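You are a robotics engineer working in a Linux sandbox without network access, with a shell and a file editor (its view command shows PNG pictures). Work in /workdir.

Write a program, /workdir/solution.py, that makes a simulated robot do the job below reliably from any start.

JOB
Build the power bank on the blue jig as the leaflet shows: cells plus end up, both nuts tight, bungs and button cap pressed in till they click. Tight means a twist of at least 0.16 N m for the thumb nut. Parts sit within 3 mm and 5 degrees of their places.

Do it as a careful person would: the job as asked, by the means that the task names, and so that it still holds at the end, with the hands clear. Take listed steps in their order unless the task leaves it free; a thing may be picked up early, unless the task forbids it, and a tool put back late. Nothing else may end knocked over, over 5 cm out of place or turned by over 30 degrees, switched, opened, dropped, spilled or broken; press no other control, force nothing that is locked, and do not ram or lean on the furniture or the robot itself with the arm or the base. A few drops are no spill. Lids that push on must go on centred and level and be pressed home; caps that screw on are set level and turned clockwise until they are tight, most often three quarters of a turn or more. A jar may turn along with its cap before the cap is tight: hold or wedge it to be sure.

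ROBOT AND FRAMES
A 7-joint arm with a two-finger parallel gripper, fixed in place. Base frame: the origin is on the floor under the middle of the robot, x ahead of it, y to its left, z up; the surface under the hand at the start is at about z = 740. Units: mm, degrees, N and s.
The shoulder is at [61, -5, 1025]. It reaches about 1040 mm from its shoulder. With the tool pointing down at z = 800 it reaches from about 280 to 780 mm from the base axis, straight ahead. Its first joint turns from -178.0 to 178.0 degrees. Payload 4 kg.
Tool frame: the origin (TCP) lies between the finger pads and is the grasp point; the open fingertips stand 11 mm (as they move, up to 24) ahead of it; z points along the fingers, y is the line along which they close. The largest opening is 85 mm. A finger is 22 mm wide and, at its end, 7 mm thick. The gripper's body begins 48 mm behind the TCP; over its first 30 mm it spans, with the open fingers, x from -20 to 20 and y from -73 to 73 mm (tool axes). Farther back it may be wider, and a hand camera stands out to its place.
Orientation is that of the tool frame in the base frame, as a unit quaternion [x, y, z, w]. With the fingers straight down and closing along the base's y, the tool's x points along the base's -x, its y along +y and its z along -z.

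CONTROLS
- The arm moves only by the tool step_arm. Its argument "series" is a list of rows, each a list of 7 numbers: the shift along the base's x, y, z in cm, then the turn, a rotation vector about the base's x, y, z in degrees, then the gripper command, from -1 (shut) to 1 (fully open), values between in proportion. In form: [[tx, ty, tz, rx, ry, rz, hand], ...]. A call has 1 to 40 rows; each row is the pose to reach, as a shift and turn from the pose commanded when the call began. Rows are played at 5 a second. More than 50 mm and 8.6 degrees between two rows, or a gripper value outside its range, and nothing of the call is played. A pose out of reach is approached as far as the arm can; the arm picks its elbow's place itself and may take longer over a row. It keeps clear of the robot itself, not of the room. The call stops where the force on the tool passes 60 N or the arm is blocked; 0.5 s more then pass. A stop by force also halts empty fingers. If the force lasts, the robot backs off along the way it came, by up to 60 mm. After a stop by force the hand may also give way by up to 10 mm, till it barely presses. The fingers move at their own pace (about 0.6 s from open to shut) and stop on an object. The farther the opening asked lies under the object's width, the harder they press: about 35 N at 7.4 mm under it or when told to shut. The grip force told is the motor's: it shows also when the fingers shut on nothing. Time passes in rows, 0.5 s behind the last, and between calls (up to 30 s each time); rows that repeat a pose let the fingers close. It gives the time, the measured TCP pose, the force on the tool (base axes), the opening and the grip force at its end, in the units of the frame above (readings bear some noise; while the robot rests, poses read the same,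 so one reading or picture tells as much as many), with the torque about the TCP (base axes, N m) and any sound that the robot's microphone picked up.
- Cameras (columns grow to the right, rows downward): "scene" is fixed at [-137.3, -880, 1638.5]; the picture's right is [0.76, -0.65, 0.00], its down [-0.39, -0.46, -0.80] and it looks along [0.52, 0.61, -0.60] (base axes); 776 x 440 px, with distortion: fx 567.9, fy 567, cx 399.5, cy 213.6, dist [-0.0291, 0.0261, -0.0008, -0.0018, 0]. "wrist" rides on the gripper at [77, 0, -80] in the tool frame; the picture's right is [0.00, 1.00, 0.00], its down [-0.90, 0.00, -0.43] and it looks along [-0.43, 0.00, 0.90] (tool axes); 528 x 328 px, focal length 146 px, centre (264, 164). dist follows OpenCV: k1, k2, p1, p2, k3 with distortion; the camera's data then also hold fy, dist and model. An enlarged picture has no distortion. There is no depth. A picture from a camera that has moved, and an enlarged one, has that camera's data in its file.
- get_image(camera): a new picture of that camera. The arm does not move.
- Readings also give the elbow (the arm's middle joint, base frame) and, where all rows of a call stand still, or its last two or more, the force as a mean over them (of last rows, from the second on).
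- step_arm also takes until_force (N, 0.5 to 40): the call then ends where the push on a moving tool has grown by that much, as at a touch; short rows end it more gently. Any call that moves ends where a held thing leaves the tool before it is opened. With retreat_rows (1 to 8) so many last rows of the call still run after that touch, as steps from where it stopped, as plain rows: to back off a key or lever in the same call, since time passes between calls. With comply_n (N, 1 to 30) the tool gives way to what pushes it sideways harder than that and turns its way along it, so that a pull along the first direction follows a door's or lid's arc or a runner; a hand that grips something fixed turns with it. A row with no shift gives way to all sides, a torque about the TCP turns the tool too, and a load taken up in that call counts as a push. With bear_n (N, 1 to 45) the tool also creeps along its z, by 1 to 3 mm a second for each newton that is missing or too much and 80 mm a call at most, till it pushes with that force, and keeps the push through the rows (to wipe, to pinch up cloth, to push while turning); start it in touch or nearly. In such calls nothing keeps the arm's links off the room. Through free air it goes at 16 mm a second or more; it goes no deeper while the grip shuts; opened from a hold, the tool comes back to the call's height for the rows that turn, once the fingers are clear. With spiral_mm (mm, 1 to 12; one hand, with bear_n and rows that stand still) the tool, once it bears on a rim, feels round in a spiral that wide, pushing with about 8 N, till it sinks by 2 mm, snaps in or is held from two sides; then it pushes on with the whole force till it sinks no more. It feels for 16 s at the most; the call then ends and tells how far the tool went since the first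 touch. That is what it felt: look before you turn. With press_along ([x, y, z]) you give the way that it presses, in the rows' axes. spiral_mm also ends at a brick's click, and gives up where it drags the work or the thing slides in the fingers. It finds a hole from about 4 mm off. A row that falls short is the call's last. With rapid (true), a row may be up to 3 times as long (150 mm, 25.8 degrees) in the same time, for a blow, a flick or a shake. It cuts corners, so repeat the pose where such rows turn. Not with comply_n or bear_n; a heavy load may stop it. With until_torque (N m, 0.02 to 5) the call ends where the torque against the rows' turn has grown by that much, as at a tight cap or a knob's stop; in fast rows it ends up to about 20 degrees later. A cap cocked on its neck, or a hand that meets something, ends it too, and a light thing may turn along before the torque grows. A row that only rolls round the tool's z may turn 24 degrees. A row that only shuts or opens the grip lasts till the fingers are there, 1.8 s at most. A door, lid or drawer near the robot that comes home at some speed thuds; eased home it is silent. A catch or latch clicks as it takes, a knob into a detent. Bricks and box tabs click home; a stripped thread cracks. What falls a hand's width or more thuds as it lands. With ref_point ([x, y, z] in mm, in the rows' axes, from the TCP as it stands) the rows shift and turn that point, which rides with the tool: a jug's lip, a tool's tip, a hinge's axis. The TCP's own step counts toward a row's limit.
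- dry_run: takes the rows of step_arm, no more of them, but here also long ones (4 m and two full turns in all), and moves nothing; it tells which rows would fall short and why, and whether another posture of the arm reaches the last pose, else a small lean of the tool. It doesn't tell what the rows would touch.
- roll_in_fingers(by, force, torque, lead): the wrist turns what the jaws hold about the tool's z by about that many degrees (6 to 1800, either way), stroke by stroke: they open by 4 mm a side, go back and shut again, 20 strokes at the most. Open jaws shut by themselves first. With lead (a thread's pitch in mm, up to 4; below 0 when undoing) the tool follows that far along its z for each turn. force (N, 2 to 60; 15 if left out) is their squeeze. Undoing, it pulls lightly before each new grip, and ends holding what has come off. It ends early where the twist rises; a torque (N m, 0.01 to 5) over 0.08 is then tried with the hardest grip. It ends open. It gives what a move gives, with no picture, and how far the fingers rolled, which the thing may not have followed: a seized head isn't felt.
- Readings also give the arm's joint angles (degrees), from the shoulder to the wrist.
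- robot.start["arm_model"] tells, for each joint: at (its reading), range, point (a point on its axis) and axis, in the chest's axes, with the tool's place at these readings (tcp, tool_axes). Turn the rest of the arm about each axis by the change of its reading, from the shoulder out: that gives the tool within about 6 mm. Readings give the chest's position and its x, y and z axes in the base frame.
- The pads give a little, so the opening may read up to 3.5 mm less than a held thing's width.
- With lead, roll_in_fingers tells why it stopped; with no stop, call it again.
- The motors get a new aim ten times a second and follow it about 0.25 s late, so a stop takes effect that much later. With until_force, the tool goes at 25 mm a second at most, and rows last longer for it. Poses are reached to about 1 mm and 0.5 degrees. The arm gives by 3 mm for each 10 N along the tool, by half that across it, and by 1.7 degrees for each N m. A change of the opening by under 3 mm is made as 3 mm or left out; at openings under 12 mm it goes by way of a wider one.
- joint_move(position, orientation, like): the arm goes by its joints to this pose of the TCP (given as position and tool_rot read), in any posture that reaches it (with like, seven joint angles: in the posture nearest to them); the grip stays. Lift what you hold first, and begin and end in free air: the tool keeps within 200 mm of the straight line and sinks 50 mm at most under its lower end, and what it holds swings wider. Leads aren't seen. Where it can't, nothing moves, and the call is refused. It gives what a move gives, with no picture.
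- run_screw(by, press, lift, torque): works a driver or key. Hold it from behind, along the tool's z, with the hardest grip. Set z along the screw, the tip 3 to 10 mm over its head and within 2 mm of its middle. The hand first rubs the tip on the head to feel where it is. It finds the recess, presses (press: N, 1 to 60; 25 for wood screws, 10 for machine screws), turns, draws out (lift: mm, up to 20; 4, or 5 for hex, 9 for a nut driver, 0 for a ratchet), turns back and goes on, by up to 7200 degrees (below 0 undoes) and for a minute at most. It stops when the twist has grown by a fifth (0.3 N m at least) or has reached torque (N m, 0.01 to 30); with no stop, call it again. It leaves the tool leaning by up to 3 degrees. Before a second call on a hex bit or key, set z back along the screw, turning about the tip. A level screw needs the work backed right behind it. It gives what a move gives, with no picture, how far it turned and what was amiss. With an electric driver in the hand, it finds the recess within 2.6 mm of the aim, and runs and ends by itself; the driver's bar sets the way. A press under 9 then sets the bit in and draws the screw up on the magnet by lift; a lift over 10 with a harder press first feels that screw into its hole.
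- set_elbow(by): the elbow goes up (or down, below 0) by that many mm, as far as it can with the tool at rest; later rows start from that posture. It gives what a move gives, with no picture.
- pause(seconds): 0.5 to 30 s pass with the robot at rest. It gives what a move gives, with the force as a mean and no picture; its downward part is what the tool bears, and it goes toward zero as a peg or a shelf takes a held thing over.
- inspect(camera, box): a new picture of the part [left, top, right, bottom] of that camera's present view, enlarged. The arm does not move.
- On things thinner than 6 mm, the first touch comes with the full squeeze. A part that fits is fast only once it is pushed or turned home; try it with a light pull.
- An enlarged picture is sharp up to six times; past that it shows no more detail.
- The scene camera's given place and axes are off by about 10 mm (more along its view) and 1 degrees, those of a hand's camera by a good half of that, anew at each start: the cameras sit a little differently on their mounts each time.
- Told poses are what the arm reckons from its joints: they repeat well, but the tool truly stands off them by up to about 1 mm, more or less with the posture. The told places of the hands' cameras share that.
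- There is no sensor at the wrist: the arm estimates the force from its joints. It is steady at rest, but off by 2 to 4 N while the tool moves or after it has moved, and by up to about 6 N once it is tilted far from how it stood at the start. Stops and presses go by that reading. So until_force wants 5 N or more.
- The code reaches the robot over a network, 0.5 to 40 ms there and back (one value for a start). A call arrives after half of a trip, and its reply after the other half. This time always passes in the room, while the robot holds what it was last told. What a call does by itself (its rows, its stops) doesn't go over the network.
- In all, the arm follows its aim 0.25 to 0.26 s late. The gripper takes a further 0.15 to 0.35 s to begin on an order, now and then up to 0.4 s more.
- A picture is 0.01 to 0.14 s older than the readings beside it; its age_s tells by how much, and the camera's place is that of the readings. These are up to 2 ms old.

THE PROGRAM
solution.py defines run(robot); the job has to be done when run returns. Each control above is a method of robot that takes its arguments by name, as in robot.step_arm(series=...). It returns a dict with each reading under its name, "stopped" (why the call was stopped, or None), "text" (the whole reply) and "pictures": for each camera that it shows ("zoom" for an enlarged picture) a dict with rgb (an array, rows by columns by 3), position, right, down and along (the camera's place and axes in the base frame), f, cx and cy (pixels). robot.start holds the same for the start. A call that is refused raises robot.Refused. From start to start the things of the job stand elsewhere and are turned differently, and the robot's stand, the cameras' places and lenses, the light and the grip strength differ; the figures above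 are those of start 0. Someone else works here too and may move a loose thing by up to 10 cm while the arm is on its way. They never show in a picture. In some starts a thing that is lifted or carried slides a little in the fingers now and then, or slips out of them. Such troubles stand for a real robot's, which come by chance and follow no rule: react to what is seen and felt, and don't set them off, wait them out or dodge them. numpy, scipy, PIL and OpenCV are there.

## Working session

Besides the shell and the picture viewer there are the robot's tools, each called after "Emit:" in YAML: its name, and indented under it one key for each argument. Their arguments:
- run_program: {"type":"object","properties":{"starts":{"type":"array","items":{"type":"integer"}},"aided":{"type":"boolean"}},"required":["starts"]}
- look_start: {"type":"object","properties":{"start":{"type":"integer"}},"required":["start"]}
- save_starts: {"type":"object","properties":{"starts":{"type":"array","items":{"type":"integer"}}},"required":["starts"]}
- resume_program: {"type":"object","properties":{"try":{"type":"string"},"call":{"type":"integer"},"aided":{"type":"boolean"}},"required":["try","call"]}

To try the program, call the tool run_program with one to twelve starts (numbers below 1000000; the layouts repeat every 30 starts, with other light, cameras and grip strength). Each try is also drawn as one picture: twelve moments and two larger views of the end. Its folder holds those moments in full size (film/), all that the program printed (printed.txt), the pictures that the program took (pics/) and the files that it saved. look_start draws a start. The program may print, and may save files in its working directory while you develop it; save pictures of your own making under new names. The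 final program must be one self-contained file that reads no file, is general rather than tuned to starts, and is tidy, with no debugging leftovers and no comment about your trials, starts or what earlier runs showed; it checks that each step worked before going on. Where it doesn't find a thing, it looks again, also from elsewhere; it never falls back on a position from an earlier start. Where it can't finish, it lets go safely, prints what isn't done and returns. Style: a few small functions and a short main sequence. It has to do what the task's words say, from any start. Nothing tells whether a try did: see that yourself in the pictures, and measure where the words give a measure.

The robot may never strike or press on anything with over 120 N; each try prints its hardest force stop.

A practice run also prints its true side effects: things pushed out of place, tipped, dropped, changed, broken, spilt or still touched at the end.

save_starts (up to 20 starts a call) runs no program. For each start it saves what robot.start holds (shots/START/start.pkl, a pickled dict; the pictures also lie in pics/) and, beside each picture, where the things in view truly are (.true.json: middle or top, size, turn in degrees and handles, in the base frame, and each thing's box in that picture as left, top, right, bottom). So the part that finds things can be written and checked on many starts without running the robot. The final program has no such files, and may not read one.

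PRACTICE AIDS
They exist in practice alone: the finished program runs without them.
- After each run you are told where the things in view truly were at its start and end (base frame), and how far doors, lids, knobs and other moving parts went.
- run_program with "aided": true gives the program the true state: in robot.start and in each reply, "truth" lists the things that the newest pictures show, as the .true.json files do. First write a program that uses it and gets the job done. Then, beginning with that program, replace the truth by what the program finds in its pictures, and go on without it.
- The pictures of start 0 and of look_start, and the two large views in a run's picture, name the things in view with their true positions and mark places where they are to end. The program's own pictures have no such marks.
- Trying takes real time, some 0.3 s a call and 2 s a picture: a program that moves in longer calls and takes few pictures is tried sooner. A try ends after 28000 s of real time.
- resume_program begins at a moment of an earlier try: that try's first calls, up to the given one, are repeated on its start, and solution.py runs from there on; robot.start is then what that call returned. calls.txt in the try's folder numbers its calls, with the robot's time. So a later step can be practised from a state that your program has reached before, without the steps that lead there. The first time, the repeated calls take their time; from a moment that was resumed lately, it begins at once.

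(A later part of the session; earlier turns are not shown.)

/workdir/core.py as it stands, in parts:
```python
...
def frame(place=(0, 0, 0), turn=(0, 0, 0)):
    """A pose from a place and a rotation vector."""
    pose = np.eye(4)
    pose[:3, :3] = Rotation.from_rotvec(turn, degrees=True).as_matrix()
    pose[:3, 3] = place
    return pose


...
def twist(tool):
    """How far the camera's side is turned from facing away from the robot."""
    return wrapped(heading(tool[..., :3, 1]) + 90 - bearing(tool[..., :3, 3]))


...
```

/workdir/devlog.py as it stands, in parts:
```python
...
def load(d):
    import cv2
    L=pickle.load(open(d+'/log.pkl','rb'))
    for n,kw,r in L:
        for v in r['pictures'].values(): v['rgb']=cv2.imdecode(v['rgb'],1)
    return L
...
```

```bash
cd /workdir && cat > jl.py <<'E'
"""jl.py run a b : joints per call"""
import sys,glob,pickle,numpy as np
sys.path.insert(0,'/workdir')
import core as C
from scipy.spatial.transform import Rotation as R
d='/workdir/runs/'+sys.argv[1]; L=pickle.load(open(d+'/log.pkl','rb'))
a=int(sys.argv[2]); b=int(sys.argv[3]) if len(sys.argv)>3 else len(L)-1
if a<0: a+=len(L)
for i in range(a,min(b,len(L)-1)+1):
    n,kw,r=L[i]
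    if 'joint angles' not in r or n in('inspect',): continue
    P=C.frame(r['position'],R.from_quat(r['tool_rot']).as_rotvec(degrees=True))
    print(i,n,len(kw.get('series',[])),np.round(r['position']).astype(int).tolist(),'z',np.round(P[:3,2],2).tolist(),'tw',round(float(C.twist(P))),'J',np.round(r['joint angles']).astype(int).tolist(),'el',np.round(r['elbow']).astype(int).tolist(),r.get('stopped'))
E
python jl.py 022_start1 -22; echo; python jl.py 022_start13 -16; echo;  python jl.py 022_start14 -16; cat runs/022_start14/printed.txt | tail; python - <<'E'
import pickle
L=pickle.load(open('/workdir/runs/022_start14/log.pkl','rb'))
print(L[0][2]['arm_model'])
for i in (-4,-3,-2,-1): print(L[i][2]['text'][:900]); print()
E
```

```text
597 step_arm 3 [387, -299, 766] z [-0.47, 0.43, -0.77] tw 0 J [-59, 75, -45, 58, -147, -100, 157] el [262, -351, 1138] None
598 step_arm 5 [387, -299, 796] z [-0.47, 0.43, -0.77] tw 0 J [-60, 72, -46, 58, -148, -103, 157] el [257, -348, 1157] None
599 step_arm 13 [202, -368, 863] z [-0.0, 0.0, -1.0] tw 27 J [-112, 47, -70, 110, -129, -62, 157] el [-63, -280, 1314] None
600 set_elbow 0 [202, -368, 863] z [-0.0, 0.0, -1.0] tw 27 J [-103, 36, -50, 110, -145, -51, 172] el [-2, -234, 1369] None
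602 step_arm 13 [294, -214, 870] z [0.19, -0.17, -0.97] tw 0 J [-94, 22, -64, 137, -126, -27, 124] el [42, -153, 1417] None
604 step_arm 13 [440, -109, 863] z [0.0, -0.0, -1.0] tw -26 J [-54, 40, -58, 111, -138, -54, 113] el [206, -220, 1353] None
605 set_elbow 0 [440, -109, 863] z [0.0, -0.0, -1.0] tw -26 J [-31, 27, -20, 111, -166, -44, 140] el [221, -104, 1400] None
607 step_arm 20 [374, -287, 842] z [0.01, 0.01, -1.0] tw -90 J [-62, 34, -28, 107, -158, -44, 70] el [163, -211, 1374] None
608 step_arm 2 [373, -287, 806] z [0.01, 0.01, -1.0] tw -89 J [-61, 38, -26, 109, -155, -38, 68] el [180, -227, 1358] None
610 step_arm 2 [373, -287, 797] z [0.01, 0.0, -1.0] tw -90 J [-60, 39, -25, 109, -154, -37, 67] el [184, -231, 1354] None
611 step_arm 8 [373, -287, 776] z [0.01, 0.0, -1.0] tw -90 J [-59, 41, -24, 110, -153, -34, 65] el [196, -240, 1343] None
612 step_arm 3 [373, -287, 776] z [0.01, 0.0, -1.0] tw -90 J [-59, 41, -24, 110, -153, -34, 65] el [196, -240, 1343] None
613 step_arm 4 [373, -287, 798] z [0.01, 0.0, -1.0] tw -90 J [-61, 39, -26, 109, -154, -37, 66] el [183, -232, 1354] None
614 step_arm 20 [467, -189, 926] z [-0.0, 0.0, -1.0] tw -21 J [-58, 37, -54, 95, -148, -65, 130] el [183, -215, 1365] None
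615 step_arm 20 [533, -43, 925] z [0.0, -0.01, -1.0] tw 56 J [-38, 82, -118, 90, -98, -117, 175] el [377, -270, 1085] None
616 step_arm 6 [533, -41, 925] z [0.0, -0.01, -1.0] tw 56 J [-38, 82, -117, 90, -98, -117, 175] el [378, -269, 1086] None
617 step_arm 3 [532, -39, 946] z [0.0, -0.01, -1.0] tw 56 J [-38, 80, -118, 89, -100, -118, 176] el [377, -266, 1102] None
618 step_arm 4 [529, -38, 966] z [0.01, -0.01, -1.0] tw 55 J [-38, 77, -118, 88, -103, -118, 175] el [372, -265, 1126] None

241 step_arm 18 [575, 505, 887] z [0.3, 0.29, -0.91] tw 0 J [67, 54, 49, 71, 127, -50, -148] el [201, 313, 1269] None
243 step_arm 18 [447, 643, 848] z [0.36, 0.35, -0.87] tw -15 J [86, 61, 53, 70, 124, -41, -164] el [93, 369, 1225] None
244 set_elbow 0 [447, 643, 849] z [0.36, 0.35, -0.87] tw -15 J [81, 56, 38, 70, 142, -35, -174] el [125, 347, 1254] None
246 step_arm 20 [662, 592, 838] z [0.38, 0.34, -0.86] tw -3 J [58, 70, 46, 40, 128, -51, -164] el [278, 333, 1162] None
247 step_arm 1 [662, 592, 838] z [0.38, 0.33, -0.86] tw -3 J [58, 70, 47, 40, 128, -51, -164] el [278, 333, 1162] None
249 step_arm 2 [662, 592, 831] z [0.38, 0.34, -0.86] tw -3 J [58, 71, 46, 41, 128, -50, -164] el [278, 334, 1158] None
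250 step_arm 9 [662, 592, 808] z [0.38, 0.34, -0.86] tw -2 J [58, 72, 46, 42, 127, -48, -162] el [280, 337, 1148] None
251 step_arm 3 [662, 592, 809] z [0.37, 0.34, -0.86] tw -2 J [58, 72, 46, 42, 127, -48, -162] el [280, 337, 1148] None
252 step_arm 4 [663, 592, 831] z [0.38, 0.34, -0.86] tw -2 J [57, 71, 45, 41, 130, -50, -164] el [281, 331, 1160] None
253 step_arm 20 [533, 365, 959] z [0.5, -0.01, -0.86] tw -39 J [90, 72, 107, 91, 106, -76, -175] el [75, 402, 1148] None
254 step_arm 20 [534, 360, 958] z [0.5, -0.03, -0.87] tw -41 J [86, 82, 119, 91, 97, -89, -175] el [105, 415, 1081] None
255 step_arm 3 [533, 361, 998] z [0.5, -0.04, -0.87] tw -41 J [83, 82, 128, 87, 95, -98, -175] el [129, 412, 1079] None
256 step_arm 4 [532, 361, 1030] z [0.5, -0.03, -0.86] tw -40 J [78, 84, 138, 83, 89, -108, -176] el [167, 405, 1067] None

255 step_arm 3 [532, -113, 774] z [-0.0, -0.0, -1.0] tw -72 J [-3, 44, 17, 98, -18, 40, -57] el [354, -20, 1325] None
256 step_arm 4 [532, -114, 796] z [-0.0, -0.0, -1.0] tw -72 J [-2, 42, 18, 98, -17, 43, -57] el [342, -17, 1337] None
257 step_arm 20 [536, 12, 915] z [0.0, -0.0, -1.0] tw 13 J [-2, 30, -5, 92, 3, 58, 10] el [270, -13, 1389] None
258 step_arm 17 [517, 105, 899] z [-0.01, -0.01, -1.0] tw 77 J [-3, 33, -24, 94, 16, 57, 64] el [286, -18, 1380] None
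260 step_arm 6 [547, 105, 896] z [-0.0, 0.0, -1.0] tw 78 J [-3, 36, -24, 88, 16, 59, 65] el [306, -18, 1365] None
261 step_arm 21 [547, 106, 840] z [-0.0, 0.0, -1.0] tw 78 J [-2, 41, -22, 92, 18, 51, 63] el [332, -14, 1345] stopped in row 20: the force on the tool changed by as much as was asked; the commanded pose now lies on the row's line, as far along as the tool got
262 step_arm 3 [547, 106, 840] z [-0.0, 0.0, -1.0] tw 78 J [-2, 41, -22, 92, 18, 51, 63] el [332, -14, 1345] None
263 step_arm 5 [548, 104, 871] z [-0.0, 0.0, -1.0] tw 78 J [-2, 38, -23, 90, 17, 56, 64] el [318, -17, 1357] None
265 step_arm 19 [339, -188, 857] z [0.0, -0.0, -1.0] tw 31 J [-33, 20, 1, 123, -1, 37, 32] el [181, -85, 1419] None
267 step_arm 20 [303, -114, 935] z [0.43, -0.02, -0.9] tw 22 J [-32, -9, 11, 145, -31, 28, 66] el [0, 31, 1440] None
268 step_arm 2 [303, -114, 932] z [0.42, -0.02, -0.9] tw 22 J [-44, -8, 0, 145, -36, 29, 71] el [12, 39, 1441] None
269 step_arm 3 [303, -113, 996] z [0.42, -0.02, -0.9] tw 22 J [-72, -18, -19, 135, -34, 49, 70] el [15, 122, 1425] None
270 step_arm 4 [304, -113, 1096] z [0.43, -0.02, -0.9] tw 22 J [-85, -25, -22, 119, -32, 74, 67] el [37, 176, 1406] None
Not done: it found no way there; nothing moved
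real time 832 cpu 76 MB 363 calls 271 pics 88
{'at': [-43.62, 14.21, 2.42, 83.1, -0.6, 82.69, -133.97], 'range': [[-175.0, 175.0], [-126.0, 126.0], [-175.0, 175.0], [2.0, 145.0], [-175.0, 175.0], [-117.0, 117.0], [-175.0, 175.0]], 'point': [[60.0, 0.0, -128.4], [56.3, -3.9, 0.0], [89.3, -44.1, 203.9], [131.2, -75.3, 407.8], [279.4, -219.7, 381.3], [352.4, -295.2, 367.8], [352.6, -295.1, 200.4]], 'axis': [[0.0, 0.0, 1.0], [0.6898, 0.724, 0.0], [-0.1777, 0.1693, -0.9694], [0.7188, 0.6951, -0.0103], [-0.6886, 0.7139, 0.127], [0.7198, 0.6942, 0.0001], [-0.0003, 0.0002, 1.0]], 'slides': [False, False, False, False, False, False, False], 'tcp': [352.6, -295.1, 58.3], 'tool_axes': [[-1.0, 0.0, -0.0003], [0.0, 1.0, -0.0002], [0.0003, -0.0002, -1.0]]}
time_s: 500.1
position: [302.9, -113.7, 935.2]
tool_rot: [0.975, -0.024, 0.219, 0.006]
wrist_force: [1.0, 1.9, 2.2]
wrist_torque: [-0.17, 0.15, -0.19]
opening: 35.7
grip_force: 0.1
joint angles: [-31.5, -9.4, 10.9, 145.1, -31.4, 27.8, 65.7]
elbow: [0.0, 31.1, 1440.1]
out of reach, approached as far as the arm can: row 7 (row 7: joint 4 at its end (1 is at the shoulder); short by 10.0 mm and 3.0 degrees)
joints allow a turn about the tool's z of: [320.0, -120.0]
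chest position: [0.1, -0.1, 1024.8]
chest axes: [[1.0, 0.0, -0.0001], [0.0, 1.0, 0.0], [0.0001, 0.0, 1.0]]

time_s: 501.5
position: [303.2, -113.7, 932.5]
tool_rot: [0.976, -0.024, 0.218, 0.005]
wrist_force: [1.2, 1.8, 1.1]
wrist_torque: [-0.14, 0.14, -0.16]
opening: 35.7
grip_force: 0.0
joint angles: [-44.1, -8.4, 0.3, 145.0, -36.0, 28.7, 71.2]
elbow: [12.0, 39.0, 1441.1]
out of reach, approached as far as the arm can: row 1 (row 1: joint 4 at its end (1 is at the shoulder); short by 38.0 mm and 0.0 degrees)
joints allow a turn about the tool's z of: [260.0, -110.0]
chest position: [0.1, -0.1, 1024.8]
chest axes: [[1.0, 0.0, 0.0], [0.0, 1.0, 0.0], [0.0, 0.0, 1.0]]

time_s: 503.5
position: [303.0, -112.9, 995.5]
tool_rot: [0.976, -0.024, 0.218, 0.006]
wrist_force: [2.4, 0.0, 0.9]
wrist_torque: [0.16, 0.33, -0.12]
opening: 35.7
grip_force: 0.1
joint angles: [-72.1, -17.7, -19.1, 135.3, -33.5, 49.4, 69.6]
elbow: [15.1, 121.8, 1425.1]
joints allow a turn about the tool's z of: [310.0, 0.0]
chest position: [0.1, -0.1, 1024.8]
chest axes: [[1.0, 0.0, 0.0], [0.0, 1.0, 0.0], [0.0, 0.0, 1.0]]

time_s: 505.3
position: [303.7, -113.4, 1095.5]
tool_rot: [0.975, -0.024, 0.219, 0.006]
wrist_force: [-0.3, 1.0, 0.7]
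wrist_torque: [-0.12, -0.04, -0.19]
opening: 35.7
grip_force: 0.1
joint angles: [-84.6, -24.6, -21.5, 118.7, -32.1, 73.7, 67.4]
elbow: [36.9, 176.1, 1406.1]
joints allow a turn about the tool's z of: [290.0, 0.0]
chest position: [0.1, -0.1, 1024.8]
chest axes: [[1.0, 0.0, 0.0], [0.0, 1.0, 0.0], [0.0, 0.0, 1.0]]
```

```bash
cd /workdir && cat > t_flip.py <<'E'
import sys,glob,pickle,numpy as np
sys.path.insert(0,'/workdir')
import core as C
from scipy.spatial.transform import Rotation as R
for d in sorted(glob.glob('runs/'+sys.argv[1]+'_*')):
    L=pickle.load(open(d+'/log.pkl','rb')); prev=None; n_el=0; short=0
    for i,(n,kw,r) in enumerate(L):
        if 'joint angles' not in r or n=='inspect': continue
        J=np.array(r['joint angles']); P=C.frame(r['position'],R.from_quat(r['tool_rot']).as_rotvec(degrees=True))
        n_el+=n=='set_elbow'
        if 'out of reach' in r['text']:
            short+=1; print('   short',d[-8:],i,np.round(P[:3,3]).astype(int).tolist(),r['text'].split('arm can:')[1].split('\n')[0][:130])
        if prev is not None and J[5]*prev[0][5]<0:
            print(d[-8:],i,n,'FLIP',prev[0].round().astype(int).tolist(),'->',J.round().astype(int).tolist(),np.round(prev[1][:3,3]).astype(int).tolist(),prev[1][:3,2].round(2).tolist(),np.round(P[:3,3]).astype(int).tolist(),P[:3,2].round(2).tolist())
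        prev=J,P
    print(d,len(L),'elbow calls',n_el,'joint moves',sum(n=='joint_move' for n,_,_ in L),'short',short)
E
python t_flip.py 022
```

```text
   short 2_start1 66 [546, 74, 806]  row 1
2_start1 206 step_arm FLIP [0, 52, -29, 67, 24, 58, 3] -> [44, 42, 18, 129, 15, -37, -20] [686, 170, 865] [0.15, 0.09, -0.98] [526, 291, 813] [0.6, 0.38, -0.71]
2_start1 208 step_arm FLIP [44, 42, 18, 129, 15, -37, -20] -> [50, 48, -2, 67, 6, 55, -22] [526, 291, 813] [0.6, 0.38, -0.71] [486, 489, 864] [0.15, 0.09, -0.99]
   short 2_start1 281 [547, 128, 929]  row 1
   short 2_start1 398 [517, 52, 977]  row 1
2_start1 481 step_arm FLIP [-53, 53, 9, 61, -12, 58, 23] -> [-51, 46, -14, 121, -13, -32, 18] [438, -560, 849] [0.13, -0.11, -0.99] [506, -385, 801] [0.53, -0.46, -0.71]
2_start1 483 step_arm FLIP [-51, 46, -14, 121, -13, -32, 18] -> [-19, 53, 12, 61, -8, 57, -11] [506, -385, 801] [0.53, -0.46, -0.71] [668, -294, 849] [0.13, -0.12, -0.98]
2_start1 525 step_arm FLIP [-42, 51, 6, 65, -9, 55, 22] -> [-38, 46, -14, 124, -12, -35, 17] [540, -454, 847] [0.15, -0.08, -0.99] [567, -268, 799] [0.62, -0.34, -0.71]
2_start1 527 step_arm FLIP [-38, 46, -14, 124, -12, -35, 17] -> [-6, 51, 12, 66, -8, 55, -12] [567, -268, 799] [0.62, -0.34, -0.71] [705, -143, 848] [0.15, -0.08, -0.98]
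2_start1 553 step_arm FLIP [-39, 51, 0, 65, -3, 55, 19] -> [-28, 44, -8, 124, -7, -34, 10] [584, -401, 849] [0.16, -0.06, -0.99] [590, -214, 801] [0.65, -0.27, -0.71]
2_start1 555 step_arm FLIP [-28, 44, -8, 124, -7, -34, 10] -> [0, 51, 10, 66, -6, 55, -12] [590, -214, 801] [0.65, -0.27, -0.71] [716, -74, 850] [0.16, -0.06, -0.98]
   short 2_start1 559 [717, -275, 794]  row 1
2_start1 565 step_arm FLIP [-59, 68, -31, 89, -95, 25, 157] -> [-43, 28, -21, 103, -146, -32, 134] [716, -276, 785] [0.84, 0.21, -0.5] [525, -286, 917] [0.28, -0.28, -0.92]
   short 2_start1 568 [362, -296, 775]  row 1
   short 2_start1 577 [201, -367, 865]  row 1
   short 2_start1 582 [439, -108, 866]  row 1
   short 2_start1 600 [202, -368, 863]  row 1
   short 2_start1 605 [440, -109, 863]  row 1
   short 2_start1 615 [533, -43, 925]  row 16 (row 16: joint 6, 7 at its end (1 is at the shoulder); short by 3.0 mm and 2.0 degrees)
   short 2_start1 616 [533, -41, 925]  row 1 (row 1: joint 6, 7 at its end (1 is at the shoulder); short by 9.0 mm and 6.0 degrees)
   short 2_start1 617 [532, -39, 946]  row 1 (row 1: joint 6, 7 at its end (1 is at the shoulder); short by 11.0 mm and 0.0 degrees)
   short 2_start1 618 [529, -38, 966]  row 1 (row 1: joint 6, 7 at its end (1 is at the shoulder); short by 12.0 mm and 0.0 degrees)
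runs/022_start1 619 elbow calls 9 joint moves 1 short 13
   short _start10 226 [548, 83, 930]  row 1
   short _start10 255 [397, -266, 900]  row 1
   short _start10 258 [410, -53, 920]  row 1
   short _start10 263 [524, -71, 805]  row 1
   short _start10 278 [396, -56, 857]  row 1
   short _start10 280 [329, -1, 935]  row 7 (row 7: joint 4 at its end (1 is at the shoulder); short by 6.0 mm and 2.0 degrees)
   short _start10 281 [330, -1, 934]  row 1 (row 1: joint 4 at its end (1 is at the shoulder); short by 25.0 mm and 0.0 degrees)
   short _start10 284 [361, 42, 979]  row 6 (row 6: joint 4 at its end (1 is at the shoulder); short by 30.0 mm and 7.0 degrees)
   short _start10 285 [361, 43, 977]  row 1 (row 1: joint 4 at its end (1 is at the shoulder); short by 25.0 mm and 0.0 degrees)
   short _start10 287 [356, 80, 968]  row 2 (row 2: the arm would meet the robot's body; short by 16.0 mm and 2.0 degrees)
_start10 310 step_arm FLIP [-22, 49, -2, 70, -2, 52, 18] -> [-10, 42, -8, 130, -6, -38, 9] [666, -216, 843] [0.17, -0.01, -0.98] [602, -36, 810] [0.71, -0.05, -0.7]
_start10 312 step_arm FLIP [-10, 42, -8, 130, -6, -38, 9] -> [19, 49, 11, 70, -8, 52, -12] [602, -36, 810] [0.71, -0.05, -0.7] [691, 132, 844] [0.17, -0.01, -0.98]
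   short _start10 379 [518, 172, 972]  row 1
   short _start10 396 [655, -71, 810]  row 1
_start10 436 step_arm FLIP [-28, 52, -4, 70, -5, 39, 21] -> [-18, 53, -12, 127, -5, -55, 12] [700, -280, 832] [0.34, -0.05, -0.94] [641, -91, 796] [0.81, -0.13, -0.57]
_start10 438 step_arm FLIP [-18, 53, -12, 127, -5, -55, 12] -> [20, 53, 23, 71, -20, 41, -4] [641, -91, 796] [0.81, -0.13, -0.57] [755, 70, 832] [0.34, -0.05, -0.94]
   short _start10 448 [320, -365, 779]  row 1
_start10 493 step_arm FLIP [-38, 50, 4, 66, -7, 55, 21] -> [-33, 45, -14, 125, -11, -35, 16] [575, -409, 849] [0.16, -0.07, -0.99] [586, -223, 800] [0.65, -0.27, -0.71]
_start10 495 step_arm FLIP [-33, 45, -14, 125, -11, -35, 16] -> [-1, 50, 11, 66, -8, 54, -11] [586, -223, 800] [0.65, -0.27, -0.71] [712, -87, 848] [0.16, -0.07, -0.98]
runs/022_start10 568 elbow calls 8 joint moves 3 short 13
   short _start11 80 [546, 248, 806]  row 1
_start11 185 step_arm FLIP [24, 53, 1, 53, -4, 64, 19] -> [31, 51, -13, 128, -6, -54, 12] [684, 291, 886] [0.13, 0.12, -0.98] [500, 381, 805] [0.62, 0.53, -0.58]
_start11 187 step_arm FLIP [31, 51, -13, 128, -6, -54, 12] -> [65, 53, 18, 54, -12, 64, -10] [500, 381, 805] [0.62, 0.53, -0.58] [437, 576, 886] [0.14, 0.12, -0.98]
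_start11 307 step_arm FLIP [-39, 53, 0, 62, -3, 56, 18] -> [-28, 46, -8, 122, -6, -33, 10] [593, -409, 843] [0.16, -0.06, -0.99] [602, -224, 795] [0.66, -0.27, -0.71]
_start11 309 step_arm FLIP [-28, 46, -8, 122, -6, -33, 10] -> [-1, 53, 12, 62, -9, 56, -11] [602, -224, 795] [0.66, -0.27, -0.71] [726, -87, 843] [0.16, -0.07, -0.98]
   short _start11 394 [251, 142, 927]  row 3 (row 3: joint 4 at its end (1 is at the shoulder); short by 35.0 mm and 6.0 degrees)
   short _start11 397 [292, 127, 973]  row 8 (row 8: joint 4 at its end (1 is at the shoulder); short by 32.0 mm and 6.0 degrees)
   short _start11 398 [293, 128, 972]  row 1 (row 1: joint 4 at its end (1 is at the shoulder); short by 19.0 mm and 0.0 degrees)
   short _start11 400 [115, 284, 946]  row 8 (row 8: the arm would meet the robot's body; short by 35.0 mm and 4.0 degrees)
   short _start11 401 [115, 284, 946]  row 1
   short _start11 448 [361, 396, 928]  row 1
   short _start11 504 [451, 248, 928]  row 1
   short _start11 560 [346, 198, 928]  row 1
   short _start11 564 [-43, 323, 929]  row 6 (row 6: the arm would meet the robot's body; short by 20.0 mm and 0.0 degrees)
   short _start11 567 [361, 387, 929]  row 1
runs/022_start11 586 elbow calls 6 joint moves 2 short 11
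_start13 191 step_arm FLIP [-12, 21, -59, 120, 30, 21, -11] -> [-37, 75, -60, 129, 60, -4, 36] [407, 307, 958] [0.29, 0.41, -0.86] [391, 284, 820] [0.04, 0.86, -0.5]
   short _start13 192 [391, 284, 820]  row 1
   short _start13 203 [259, 319, 915]  row 7 (row 7: the arm would meet the robot's body; short by 22.0 mm and 1.0 degrees)
   short _start13 206 [394, 303, 838]  row 1
   short _start13 224 [370, 514, 895]  row 1
   short _start13 244 [447, 643, 849]  row 1
   short _start13 254 [534, 360, 958]  row 1 (row 1: joint 7 at its end (1 is at the shoulder); short by 6.0 mm and 3.0 degrees)
   short _start13 255 [533, 361, 998]  row 2 (row 2: joint 7 at its end (1 is at the shoulder); short by 21.0 mm and 0.0 degrees)
   short _start13 256 [532, 361, 1030]  row 2 (row 2: joint 7 at its end (1 is at the shoulder); short by 34.0 mm and 1.0 degrees)
runs/022_start13 257 elbow calls 4 joint moves 1 short 8
   short _start14 93 [547, 53, 853]  row 1
_start14 181 step_arm FLIP [22, 53, -2, 54, -2, 64, 18] -> [32, 50, -11, 129, -4, -54, 10] [685, 284, 887] [0.13, 0.11, -0.99] [502, 376, 806] [0.62, 0.53, -0.58]
_start14 183 step_arm FLIP [32, 50, -11, 129, -4, -54, 10] -> [63, 52, 13, 54, -9, 64, -12] [502, 376, 806] [0.62, 0.53, -0.58] [440, 571, 887] [0.13, 0.11, -0.98]
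   short _start14 193 [547, 160, 856]  row 1
_start14 226 step_arm FLIP [3, 49, -23, 69, 17, 56, 6] -> [39, 39, 9, 130, 8, -34, -10] [676, 169, 872] [0.15, 0.09, -0.98] [521, 289, 823] [0.6, 0.38, -0.71]
_start14 228 step_arm FLIP [39, 39, 9, 130, 8, -34, -10] -> [52, 46, 3, 70, 1, 54, -18] [521, 289, 823] [0.6, 0.38, -0.71] [481, 480, 872] [0.15, 0.09, -0.98]
   short _start14 267 [303, -114, 935]  row 7 (row 7: joint 4 at its end (1 is at the shoulder); short by 10.0 mm and 3.0 degrees)
   short _start14 268 [303, -114, 932]  row 1 (row 1: joint 4 at its end (1 is at the shoulder); short by 38.0 mm and 0.0 degrees)
runs/022_start14 271 elbow calls 2 joint moves 1 short 4
   short 2_start2 108 [205, -180, 915]  row 13 (row 13: joint 4 at its end (1 is at the shoulder); short by 29.0 mm and 2.0 degrees)
   short 2_start2 109 [205, -181, 916]  row 1 (row 1: joint 4 at its end (1 is at the shoulder); short by 20.0 mm and 2.0 degrees)
   short 2_start2 112 [109, 155, 948]  row 16 (row 16: the arm would meet the robot's body; short by 10.0 mm and 2.0 degrees)
   short 2_start2 113 [115, 119, 913]  row 2 (row 2: the arm would meet the robot's body; short by 5.0 mm and 0.0 degrees)
   short 2_start2 175 [490, -236, 894]  row 1
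   short 2_start2 291 [560, -215, 894]  row 1
runs/022_start2 298 elbow calls 2 joint moves 2 short 6
   short 2_start4 65 [547, 72, 805]  row 1
   short 2_start4 81 [214, -8, 982]  row 10 (row 10: the arm would meet the robot's body; short by 20.0 mm and 3.0 degrees)
   short 2_start4 82 [214, -8, 982]  row 1
   short 2_start4 101 [485, 73, 887]  row 1
   short 2_start4 143 [587, -130, 887]  row 1
   short 2_start4 148 [544, 244, 887]  row 1
   short 2_start4 168 [445, 398, 887]  row 1
   short 2_start4 208 [324, 244, 873]  row 1
   short 2_start4 218 [547, -18, 929]  row 1
   short 2_start4 227 [550, -169, 873]  row 1
   short 2_start4 230 [528, 13, 893]  row 1
   short 2_start4 248 [431, -272, 916]  row 16 (row 16: joint 1 at its end (1 is at the shoulder); short by 27.0 mm and 6.0 degrees)
   short 2_start4 250 [431, -272, 911]  row 1
   short 2_start4 253 [415, -130, 921]  row 1
   short 2_start4 258 [523, -170, 808]  row 1
   short 2_start4 272 [406, -274, 913]  row 16 (row 16: joint 1 at its end (1 is at the shoulder); short by 13.0 mm and 3.0 degrees)
   short 2_start4 273 [405, -274, 915]  row 1 (row 1: joint 1 at its end (1 is at the shoulder); short by 24.0 mm and 6.0 degrees)
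2_start4 428 step_arm FLIP [-30, 49, 3, 68, -6, 53, 21] -> [-24, 45, -13, 126, -11, -36, 16] [623, -326, 849] [0.17, -0.05, -0.98] [604, -139, 800] [0.69, -0.17, -0.71]
2_start4 430 step_arm FLIP [-24, 45, -13, 126, -11, -36, 16] -> [8, 49, 12, 69, -8, 53, -12] [604, -139, 800] [0.69, -0.17, -0.71] [710, 17, 849] [0.17, -0.04, -0.98]
   short 2_start4 452 [274, 49, 915]  row 11 (row 11: joint 4 at its end (1 is at the shoulder); short by 20.0 mm and 2.0 degrees)
   short 2_start4 453 [274, 48, 916]  row 1 (row 1: joint 4 at its end (1 is at the shoulder); short by 33.0 mm and 4.0 degrees)
   short 2_start4 456 [124, 245, 969]  row 16 (row 16: the arm would meet the robot's body; short by 27.0 mm and 2.0 degrees)
   short 2_start4 457 [124, 245, 969]  row 1 (row 1: the arm would meet the robot's body; short by 28.0 mm and 3.0 degrees)
   short 2_start4 490 [456, -126, 792]  row 1
2_start4 508 step_arm FLIP [-36, 52, 26, 65, -28, 59, 33] -> [-53, 48, -31, 124, -26, -38, 37] [514, -481, 856] [0.14, -0.09, -0.99] [552, -297, 807] [0.6, -0.37, -0.71]
2_start4 510 step_arm FLIP [-53, 48, -31, 124, -26, -38, 37] -> [0, 53, 32, 65, -27, 59, 0] [552, -297, 807] [0.6, -0.37, -0.71] [697, -180, 855] [0.15, -0.09, -0.98]
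   short 2_start4 568 [237, -135, 915]  row 11 (row 11: joint 4 at its end (1 is at the shoulder); short by 26.0 mm and 2.0 degrees)
   short 2_start4 569 [237, -135, 915]  row 1 (row 1: joint 4 at its end (1 is at the shoulder); short by 33.0 mm and 4.0 degrees)
   short 2_start4 572 [103, 172, 953]  row 17 (row 17: the arm would meet the robot's body; short by 12.0 mm and 2.0 degrees)
   short 2_start4 573 [102, 172, 953]  row 1 (row 1: the arm would meet the robot's body; short by 19.0 mm and 3.0 degrees)
   short 2_start4 608 [329, -348, 777]  row 1
   short 2_start4 623 [321, -367, 806]  row 1
   short 2_start4 677 [547, 87, 904]  row 1
runs/022_start4 687 elbow calls 17 joint moves 4 short 29
   short 2_start5 65 [546, 26, 806]  row 1
2_start5 178 step_arm FLIP [11, 53, -16, 54, 11, 64, 11] -> [37, 50, 4, 130, 3, -54, -4] [709, 215, 886] [0.15, 0.09, -0.98] [537, 325, 805] [0.67, 0.47, -0.58]
2_start5 180 step_arm FLIP [37, 50, 4, 130, 3, -54, -4] -> [56, 52, 12, 55, -7, 64, -13] [537, 325, 805] [0.67, 0.47, -0.58] [496, 526, 886] [0.14, 0.1, -0.99]
   short 2_start5 339 [577, 11, 975]  row 1
   short 2_start5 362 [516, 5, 904]  row 1
2_start5 396 step_arm FLIP [-41, 49, 6, 68, -9, 54, 23] -> [-37, 44, -14, 127, -12, -35, 16] [540, -436, 856] [0.16, -0.08, -0.98] [562, -249, 808] [0.63, -0.31, -0.71]
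2_start5 398 step_arm FLIP [-37, 44, -14, 127, -12, -35, 16] -> [-4, 49, 11, 68, -6, 54, -12] [562, -249, 808] [0.63, -0.31, -0.71] [698, -120, 856] [0.15, -0.08, -0.99]
   short 2_start5 483 [408, 232, 861]  row 1
   short 2_start5 512 [295, 384, 806]  row 1
   short 2_start5 521 [546, -27, 904]  row 1
2_start5 537 step_arm FLIP [-23, 41, 16, 87, -11, 44, -10] -> [-100, 69, -45, 114, 23, -29, 43] [539, -323, 848] [0.11, -0.14, -0.98] [438, -492, 792] [0.77, -0.39, -0.5]
   short 2_start5 538 [438, -492, 792]  row 1
2_start5 544 step_arm FLIP [-75, 58, -7, 115, 45, -51, -1] -> [-45, 44, -64, 99, 54, 47, -26] [438, -493, 785] [0.77, -0.39, -0.5] [608, -38, 918] [0.35, 0.06, -0.93]
   short 2_start5 547 [303, 398, 779]  row 1
runs/022_start5 578 elbow calls 8 joint moves 1 short 8
   short 2_start7 65 [546, 109, 806]  row 1
2_start7 179 step_arm FLIP [12, 48, -16, 65, 11, 58, 11] -> [42, 38, 6, 129, 6, -32, -8] [666, 232, 886] [0.14, 0.11, -0.98] [495, 338, 834] [0.56, 0.44, -0.7]
2_start7 181 step_arm FLIP [42, 38, 6, 129, 6, -32, -8] -> [59, 47, 6, 66, -1, 58, -17] [495, 338, 834] [0.56, 0.44, -0.7] [434, 530, 886] [0.14, 0.11, -0.98]
   short 2_start7 262 [284, 17, 913]  row 11 (row 11: joint 4 at its end (1 is at the shoulder); short by 10.0 mm and 1.0 degrees)
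   short 2_start7 263 [284, 16, 914]  row 1 (row 1: joint 4 at its end (1 is at the shoulder); short by 34.0 mm and 4.0 degrees)
   short 2_start7 266 [128, 235, 967]  row 15 (row 15: the arm would meet the robot's body; short by 11.0 mm and 1.0 degrees)
   short 2_start7 267 [129, 235, 967]  row 1 (row 1: the arm would meet the robot's body; short by 24.0 mm and 3.0 degrees)
   short 2_start7 343 [516, 104, 900]  row 1
   short 2_start7 431 [329, -359, 779]  row 1
runs/022_start7 616 elbow calls 3 joint moves 2 short 7
2_start8 119 step_arm FLIP [-51, 22, -44, 118, 25, 20, -7] -> [-104, 64, -52, 128, 45, -7, 41] [526, -87, 931] [0.47, 0.02, -0.88] [415, -267, 794] [0.76, 0.12, -0.64]
   short 2_start8 120 [415, -267, 794]  row 1
   short 2_start8 132 [461, -59, 887]  row 1
   short 2_start8 135 [422, -266, 837]  row 1
   short 2_start8 148 [472, -2, 887]  row 1
   short 2_start8 151 [230, -423, 1006]  row 1
   short 2_start8 156 [504, 104, 1006]  row 1
   short 2_start8 159 [420, -175, 903]  row 1
   short 2_start8 164 [406, 201, 904]  row 1
   short 2_start8 168 [378, -264, 903]  row 1
   short 2_start8 171 [402, -76, 924]  row 1
   short 2_start8 174 [460, 104, 903]  row 1
   short 2_start8 177 [385, -246, 879]  row 1
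   short 2_start8 180 [400, -57, 900]  row 1
   short 2_start8 183 [448, 126, 880]  row 1
   short 2_start8 188 [584, 256, 907]  row 1
   short 2_start8 191 [517, 433, 887]  row 1
   short 2_start8 193 [535, 413, 916]  row 7 (row 7: joint 7 at its end (1 is at the shoulder); short by 10.0 mm and 6.0 degrees)
   short 2_start8 194 [534, 413, 916]  row 1 (row 1: joint 7 at its end (1 is at the shoulder); short by 9.0 mm and 6.0 degrees)
   short 2_start8 195 [533, 414, 925]  row 1 (row 1: joint 7 at its end (1 is at the shoulder); short by 21.0 mm and 1.0 degrees)
2_start8 196 joint_move FLIP [-111, -76, -73, 61, 95, -104, -175] -> [-1, 20, -1, 89, 0, 71, 0] [533, 414, 925] [0.13, 0.01, -0.99] [500, 0, 1010] [-0.0, 0.0, -1.0]
2_start8 221 step_arm FLIP [1, 48, -17, 70, 12, 54, 11] -> [33, 41, 6, 132, 6, -38, -7] [684, 123, 864] [0.15, 0.08, -0.98] [532, 255, 812] [0.62, 0.34, -0.71]
2_start8 223 step_arm FLIP [33, 41, 6, 132, 6, -38, -7] -> [51, 47, 7, 71, -3, 53, -16] [532, 255, 812] [0.62, 0.34, -0.71] [505, 454, 863] [0.15, 0.08, -0.99]
   short 2_start8 247 [448, -232, 793]  row 1
2_start8 301 step_arm FLIP [23, 50, -35, 68, 28, 60, 1] -> [74, 38, 23, 131, 20, -35, -25] [541, 420, 886] [0.09, 0.15, -0.98] [344, 459, 834] [0.37, 0.6, -0.71]
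2_start8 303 step_arm FLIP [74, 38, 23, 131, 20, -35, -25] -> [77, 46, -1, 69, 5, 56, -21] [344, 459, 834] [0.37, 0.6, -0.71] [220, 618, 887] [0.1, 0.15, -0.98]
2_start8 321 step_arm FLIP [23, 48, -1, 64, -3, 59, 20] -> [35, 38, -9, 127, -8, -31, 11] [653, 278, 886] [0.13, 0.11, -0.99] [474, 370, 834] [0.53, 0.47, -0.71]
2_start8 323 step_arm FLIP [35, 38, -9, 127, -8, -31, 11] -> [66, 48, 13, 64, -8, 59, -13] [474, 370, 834] [0.53, 0.47, -0.71] [402, 559, 887] [0.13, 0.11, -0.98]
   short 2_start8 374 [234, -36, 916]  row 13 (row 13: joint 4 at its end (1 is at the shoulder); short by 12.0 mm and 1.0 degrees)
   short 2_start8 375 [233, -36, 917]  row 1 (row 1: joint 4 at its end (1 is at the shoulder); short by 27.0 mm and 4.0 degrees)
   short 2_start8 378 [103, 211, 960]  row 16 (row 16: the arm would meet the robot's body; short by 10.0 mm and 1.0 degrees)
   short 2_start8 379 [103, 211, 960]  row 1 (row 1: the arm would meet the robot's body; short by 21.0 mm and 2.0 degrees)
   short 2_start8 464 [80, -196, 915]  row 4 (row 4: joint 4 at its end (1 is at the shoulder); short by 10.0 mm and 6.0 degrees)
   short 2_start8 465 [94, -132, 916]  row 12 (row 12: joint 1 at its end (1 is at the shoulder); short by 5.0 mm and 6.0 degrees)
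   short 2_start8 466 [97, -134, 916]  row 1 (row 1: joint 1 at its end (1 is at the shoulder); short by 3.0 mm and 3.0 degrees)
   short 2_start8 471 [-9, -52, 933]  row 3 (row 3: the arm would meet the robot's body; short by 10.0 mm and 7.0 degrees)
   short 2_start8 472 [-9, -52, 933]  row 1
   short 2_start8 514 [485, -228, 897]  row 1
2_start8 539 step_arm FLIP [36, 49, -3, 70, 4, 27, -3] -> [77, 61, 29, 87, -23, -18, -12] [671, 468, 896] [0.45, 0.35, -0.82] [536, 634, 840] [0.69, 0.52, -0.5]
2_start8 542 step_arm FLIP [77, 65, 28, 86, -24, -21, -13] -> [31, 57, -14, 58, 20, 23, -10] [536, 634, 802] [0.69, 0.52, -0.5] [736, 519, 914] [0.54, 0.45, -0.71]
   short 2_start8 551 [516, 197, 976]  row 1
2_start8 605 step_arm FLIP [-24, 50, 2, 67, -5, 54, 20] -> [-17, 45, -13, 126, -10, -36, 15] [660, -253, 848] [0.17, -0.02, -0.99] [618, -69, 800] [0.7, -0.08, -0.71]
2_start8 607 step_arm FLIP [-17, 45, -13, 126, -10, -36, 15] -> [15, 50, 10, 68, -6, 53, -13] [618, -69, 800] [0.7, -0.08, -0.71] [704, 98, 849] [0.17, -0.02, -0.98]
2_start8 655 step_arm FLIP [-24, 51, -3, 71, -5, 39, 21] -> [-14, 54, -12, 124, -5, -53, 12] [714, -236, 830] [0.34, -0.03, -0.94] [660, -55, 785] [0.82, -0.08, -0.57]
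2_start8 657 step_arm FLIP [-14, 54, -12, 124, -5, -53, 12] -> [21, 52, 19, 72, -14, 40, -8] [660, -55, 785] [0.82, -0.08, -0.57] [746, 113, 831] [0.34, -0.03, -0.94]
   short 2_start8 704 [308, -98, 935]  row 7 (row 7: joint 4 at its end (1 is at the shoulder); short by 9.0 mm and 3.0 degrees)
   short 2_start8 705 [308, -98, 933]  row 1 (row 1: joint 4 at its end (1 is at the shoulder); short by 39.0 mm and 0.0 degrees)
   short 2_start8 706 [308, -97, 935]  row 1 (row 1: the arm would meet the robot's body; short by 30.0 mm and 0.0 degrees)
   short 2_start8 708 [362, 1, 979]  row 5 (row 5: joint 4 at its end (1 is at the shoulder); short by 16.0 mm and 4.0 degrees)
   short 2_start8 714 [417, -13, 795]  row 1
   short 2_start8 779 [434, -250, 795]  row 1
   short 2_start8 802 [401, 252, 806]  row 1
runs/022_start8 818 elbow calls 23 joint moves 5 short 38
```

```bash
cd /workdir && python - <<'E'
import glob,pickle,numpy as np
for d in sorted(glob.glob('runs/022_*')):
    L=pickle.load(open(d+'/log.pkl','rb'))
    for i,(n,kw,r) in enumerate(L):
        if n=='joint_move':
            p=next(L[k][2] for k in range(i-1,-1,-1) if 'joint angles' in L[k][2])
            print(d[-8:],i,round(r['time_s']-p['time_s'],1),np.round(p['joint angles']).astype(int).tolist(),np.round(r['joint angles']).astype(int).tolist(),r['position'])
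            txt=r['text']
    print(d,'sim',L[-1][2]['time_s'],open(d+'/printed.txt').read().strip().split('\n')[-1])
print(txt)
E
grep -h -B3 -A1 TROUBLE runs/022_start{2,11,13,10}/trace.txt | cut -c1-220 | head -120
```

```text
2_start1 1 7.6 [23, 15, -19, 82, 5, 84, 138] [1, 20, 2, 89, -1, 71, 1] [500.3, 0.3, 1009.6]
runs/022_start1 sim 1502.3 real time 2654 cpu 124 MB 362 calls 619 pics 179
_start10 1 7.8 [-31, 26, -71, 83, 24, 88, 141] [-1, 20, -1, 89, 0, 71, 0] [500.4, 0.3, 1009.8]
_start10 283 7.3 [-151, 21, -143, 136, 0, 38, 30] [0, 20, 0, 89, 0, 71, 0] [499.4, -0.0, 1009.9]
_start10 289 3.2 [-29, -16, -35, 140, -26, 26, 24] [-1, 20, -2, 89, 0, 72, 0] [499.9, 0.3, 1009.6]
[79] hover cradle(350.5,-343.3,752.2 y131.7 t0.1 s0.61) [0.22, -0.19, -0.02]
[81] lower [0] end [-0.19, 0.2, -0.34] False [-0.9, -0.7, 2.9] [0.28, -0.18, -0.05] 36.6
[82] grip 25.9 25.2 [-0.6, -1.7, 2.6]
[84] TROUBLE the arm was stopped on its way (stopped in row 5: the held thing left the tool; the commanded pose is now the measured one)
[91] measure cradle(327.8,-355.2,749.7 y132.3 t0.2 s0.17) cradle(327.8,-355.5,750.1 y132.7 t22.2 s0.23)
--
[59] hover cradle(344.3,345.7,751.6 y59.6 t0.1 s0.62) [-0.23, 0.14, -0.02]
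[61] lower [0] end [0.59, -0.45, 0.12] False [-1.0, 0.9, -0.5] [-0.27, -0.24, 0.13] 37.2
[62] grip 26.0 21.3 [-0.8, 0.9, 0.0]
[64] TROUBLE the arm was stopped on its way (stopped in row 4: the held thing left the tool; the commanded pose is now the measured one)
[71] measure cradle(344.9,343.1,752.2 y57.6 t0.0 s0.79) cradle(344.9,343.1,752.2 y57.6 t0.1 s0.79)
--
[357] hover sleeve(695.9,534.2,784.6 y97.3 t0.5 s0.61) [-0.1, 0.59, 0.02]
[359] lower [0] end [0.05, -0.07, 0.05] False [0.8, -0.3, 0.2] [-0.08, 0.01, 0.1] 42.8
[360] grip 31.9 22.0 [1.5, -0.1, 0.4]
[362] TROUBLE the arm was stopped on its way (stopped in row 7: the held thing left the tool; the commanded pose is now the measured one)
[370] measure sleeve(693.8,531.5,784.6 y97.0 t0.6 s0.60) sleeve(693.8,531.5,784.6 y97.0 t0.6 s0.59)
--
[373] hover sleeve(693.6,531.3,784.5 y97.1 t0.6 s0.38) [-0.18, -0.22, -0.04]
[375] lower [0] end [0.25, -0.11, -0.13] False [-0.3, 1.3, -0.9] [-0.18, 0.04, 0.03] 42.8
[376] grip 32.5 22.9 [0.2, 1.0, -1.0]
[378] TROUBLE the arm was stopped on its way (stopped in row 20: the held thing left the tool; the commanded pose is now the measured one)
[385] measure sleeve(358.3,462.0,785.0 y27.2 t0.1 s0.13) sleeve(357.9,463.0,785.0 y27.1 t2.4 s0.13)
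--
[60] hover cradle(728.0,218.0,752.0 y55.6 t0.1 s0.77) [-0.16, 0.51, -0.01]
[62] lower [0] end [-0.24, 0.45, -0.15] False [2.6, 0.1, 1.9] [-0.13, 0.43, 0.1] 37.3
[63] grip 26.1 25.9 [2.2, 0.8, 1.3]
[64] TROUBLE the cradle did not come up
[71] measure cradle(727.8,216.9,752.0 y55.8 t0.2 s0.81) cradle(727.8,216.9,752.0 y55.8 t0.2 s0.81)
--
[159] hover cell(451.6,521.9,771.7 y-9.7 t0.3 s0.56) [-0.04, 0.28, -0.03]
[161] lower [0] end [-0.03, -0.38, -0.36] False [0.3, -1.2, 1.1] [0.18, -0.04, 0.14] 29.0
[162] grip 18.2 21.7 [0.5, -1.3, 1.2]
[164] TROUBLE the arm was stopped on its way (stopped in row 15: the held thing left the tool; the commanded pose is now the measured one)
[171] measure cell(528.6,282.1,772.3 y9.5 t0.0 s0.11) cell(538.7,286.4,772.5 y-77.6 t16.9 s0.13)
--
[205] hover pillar(348.0,229.2,762.5 y-26.0 t0.6 s0.69) [-0.69, -0.14, 0.03]
[207] lower [0] end [0.14, 0.54, 0.32] False [-0.7, -0.1, -0.7] [-0.04, 0.1, 0.19] 22.8
[208] grip 11.2 31.2 [-0.7, 0.0, -0.7]
[210] TROUBLE the arm was stopped on its way (stopped in row 3: the held thing left the tool; the commanded pose is now the measured one)
[217] measure pillar(348.5,228.9,762.9 y40.4 t0.3 s0.74) pillar(348.0,229.3,762.9 y34.5 t2.0 s0.68)
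--
[357] hover sleeve(756.3,527.4,785.5 y56.6 t0.2 s0.57) [0.13, -0.06, -0.07]
[359] lower [0] end [-0.39, 0.01, -0.1] False [0.8, -2.7, -1.5] [0.49, -0.05, 0.48] 42.8
[360] grip 32.0 32.0 [1.3, -2.2, -2.2]
[361] TROUBLE the sleeve did not come up
[369] measure sleeve(758.3,529.5,785.7 y57.0 t0.5 s0.69) sleeve(758.2,529.5,785.7 y56.9 t0.6 s0.68)
--
[532] checkpoint 532
[532] ===== bung -32
[539] measure bung(480.4,-196.5,749.6 y-30.5 t90.3 s0.69) bung(480.4,-196.5,749.6 y-48.7 t90.7 s0.65)
[539] TROUBLE there is no way to grip the bung
[546] measure bung(480.5,-196.7,749.3 y-40.4 t90.1 s0.62) bung(480.5,-196.7,749.3 y-32.5 t90.3 s0.63)
[546] TROUBLE there is no way to grip the bung
[553] measure bung(480.5,-196.9,748.9 y175.1 t90.0 s0.72) bung(480.5,-196.9,748.9 y159.0 t90.0 s0.72)
[553] TROUBLE there is no way to grip the bung
[560] measure bung(480.3,-196.6,749.2 y18.9 t90.0 s0.71) bung(480.2,-196.7,749.1 y24.1 t90.2 s0.71)
[560] TROUBLE there is no way to grip the bung
[567] measure bung(480.6,-196.9,748.7 y100.0 t90.0 s0.72) bung(480.6,-196.9,748.7 y102.7 t89.9 s0.72)
[567] TROUBLE there is no way to grip the bungTraceback (most recent call last):
  File "<stdin>", line 9, in <module>
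KeyError: 'time_s'
```

```bash
cd /workdir && cat > t_slips.py <<'E'
import glob,pickle,numpy as np,sys,re
for d in sorted(sum((glob.glob('runs/'+a+'_*') for a in sys.argv[1:]),[])):
    L=pickle.load(open(d+'/log.pkl','rb')); T=open(d+'/trace.txt').read().split('\n')
    grips=[(int(t[1:t.index(']')]),t) for t in T if '] grip' in t]; plans=[(int(t[1:t.index(']')]),t) for t in T if '] plan' in t]; hov=[(int(t[1:t.index(']')]),t) for t in T if '] hover' in t]
    n=0
    for i,(nm,kw,r) in enumerate(L):
        if 'left the tool' in (r.get('stopped') or ''):
            g=max(x for x in grips if x[0]<=i); p=max(x for x in plans if x[0]<=i); h=max(x for x in hov if x[0]<=i); G=L[g[0]][2]; n+=1
            print(d[5:],i,h[1].split()[2].split('(')[0],'lift#',grips.index(g),'dt',round(r['time_s']-G['time_s'],1),'rise',round(r['position'][2]-G['position'][2]),'moved',round(np.hypot(*np.subtract(r['position'],G['position'])[:2])),'gf',G['grip_force'],'op',G['opening'],'->',r['opening'],r.get('heard'),p[1].split('tool z')[1])
    print(d[5:],'lifts',len(grips),'slips',n)
E
python t_slips.py 019 020 021 022
```

```text
019_start1 95 cell lift# 1 dt 2.5 rise 103 moved 0 gf 19.5 op 18.5 -> 9.2 None  [0.0, 0.0, -1.0] [0.0, 0.0, -1.0] held [0.0, -0.0, 72.51]
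019_start1 lifts 11 slips 1
019_start2 137 cradle lift# 1 dt 95.4 rise 101 moved 915 gf 24.1 op 25.9 -> 16.6 thud  [0.37, 0.0, -0.93] [-0.0, -0.34, -0.94] held [8.21, -0.0, 43.72]
019_start2 lifts 2 slips 1
019_start3 lifts 19 slips 0
019_start4 161 cell lift# 5 dt 2.9 rise 146 moved 1 gf 24.2 op 18.1 -> 10.0 thud  [-0.0, -0.0, -1.0] [0.0, -0.0, -1.0] held [0.0, -0.0, 72.51]
019_start4 lifts 7 slips 1
019_start5 lifts 21 slips 0
019_start6 lifts 6 slips 0
020_start11 lifts 0 slips 0
020_start13 lifts 0 slips 0
020_start14 lifts 0 slips 0
020_start16 lifts 0 slips 0
020_start18 lifts 0 slips 0
020_start3 lifts 0 slips 0
020_start6 lifts 0 slips 0
020_start7 lifts 0 slips 0
020_start8 lifts 0 slips 0
020_start9 lifts 0 slips 0
021_start3 lifts 33 slips 0
021_start6 lifts 32 slips 0
022_start1 189 cell lift# 6 dt 4.1 rise 149 moved 171 gf 17.1 op 17.9 -> 10.0 thud  [0.43, 0.26, -0.87] [-0.0, -0.5, -0.87] held [-28.25, -0.0, 63.37]
022_start1 536 bung lift# 21 dt 4.5 rise 150 moved 190 gf 20.3 op 18.9 -> 10.0 thud  [0.27, 0.21, -0.94] [-0.28, 0.2, -0.94] held [-8.58, 0.0, 19.1]
022_start1 lifts 25 slips 2
022_start10 210 pillar lift# 7 dt 2.4 rise 80 moved 1 gf 31.2 op 11.2 -> 2.0 None  [0.01, -0.01, -1.0] [0.0, 0.0, -1.0] held [-4.0, -0.0, 49.6]
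022_start10 361 sleeve lift# 14 dt 1.3 rise 23 moved 1 gf 32.0 op 32.0 -> 22.8 None  [0.35, 0.54, -0.77] [0.0, 0.64, -0.77] held [-56.49, -0.0, 79.43]
022_start10 lifts 22 slips 2
022_start11 64 cradle lift# 0 dt 2.5 rise 102 moved 1 gf 21.3 op 26.0 -> 17.1 None  [-0.09, -0.15, -0.98] [-0.0, -0.17, -0.98] held [4.17, -0.0, 36.81]
022_start11 362 sleeve lift# 14 dt 3.2 rise 151 moved 29 gf 22.0 op 31.9 -> 22.7 thud  [-0.11, 0.86, -0.5] [-0.56, -0.66, -0.5] held [69.31, -0.0, 76.17]
022_start11 378 sleeve lift# 15 dt 5.8 rise 85 moved 343 gf 22.9 op 32.5 -> 22.7 thud  [0.05, 0.65, -0.76] [-0.3, 0.57, -0.77] held [-66.49, -0.0, 89.43]
022_start11 lifts 16 slips 3
022_start13 64 cradle lift# 0 dt 1.2 rise 22 moved 1 gf 25.9 op 26.1 -> 17.2 None  [0.1, 0.14, -0.99] [0.0, 0.17, -0.98] held [-10.17, -0.0, 36.81]
022_start13 164 cell lift# 5 dt 4.9 rise 150 moved 250 gf 21.7 op 18.2 -> 9.9 thud  [-0.0, 0.0, -1.0] [0.0, 0.0, -1.0] held [0.0, -0.0, 68.01]
022_start13 lifts 10 slips 2
022_start14 lifts 10 slips 0
022_start2 84 cradle lift# 1 dt 2.6 rise 112 moved 0 gf 25.2 op 25.9 -> 16.6 None  [-0.12, 0.13, -0.98] [-0.0, -0.17, -0.98] held [4.17, -0.0, 36.81]
022_start2 lifts 2 slips 1
022_start4 388 nut lift# 15 dt 3.7 rise 150 moved 84 gf 27.2 op 21.8 -> 13.7 thud  [-0.0, 0.0, -1.0] [-0.0, -0.0, -1.0] held [0.0, -0.0, 25.36]
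022_start4 519 bung lift# 20 dt 3.9 rise 142 moved 188 gf 29.6 op 15.9 -> 5.9 thud  [0.13, -0.12, -0.98] [-0.12, -0.13, -0.98] held [2.35, 8.0, 22.53]
022_start4 629 bung lift# 23 dt 3.9 rise 150 moved 182 gf 24.3 op 11.8 -> 4.1 thud  [0.0, 0.0, -1.0] [-0.0, -0.0, -1.0] held [0.0, -0.0, 35.6]
022_start4 lifts 26 slips 3
022_start5 lifts 24 slips 0
022_start7 lifts 26 slips 0
022_start8 92 cell lift# 1 dt 3.8 rise 150 moved 143 gf 25.3 op 17.9 -> 9.1 thud  [-0.0, -0.0, -1.0] [0.0, -0.0, -1.0] held [0.0, -0.0, 68.01]
022_start8 141 cell lift# 3 dt 3.6 rise 151 moved 70 gf 29.4 op 17.9 -> 8.0 thud  [-0.0, 0.0, -1.0] [0.0, -0.0, -1.0] held [0.0, -0.0, 68.01]
022_start8 204 cell lift# 4 dt 3.4 rise 150 moved 54 gf 23.2 op 18.4 -> 9.9 thud  [0.02, 0.17, -0.98] [0.0, -0.17, -0.98] held [11.2, -0.0, 67.03]
022_start8 615 nut lift# 21 dt 4.5 rise 150 moved 181 gf 27.9 op 22.7 -> 13.6 thud  [-0.0, 0.01, -1.0] [0.0, -0.0, -1.0] held [8.0, -0.0, 25.36]
022_start8 lifts 30 slips 4
```

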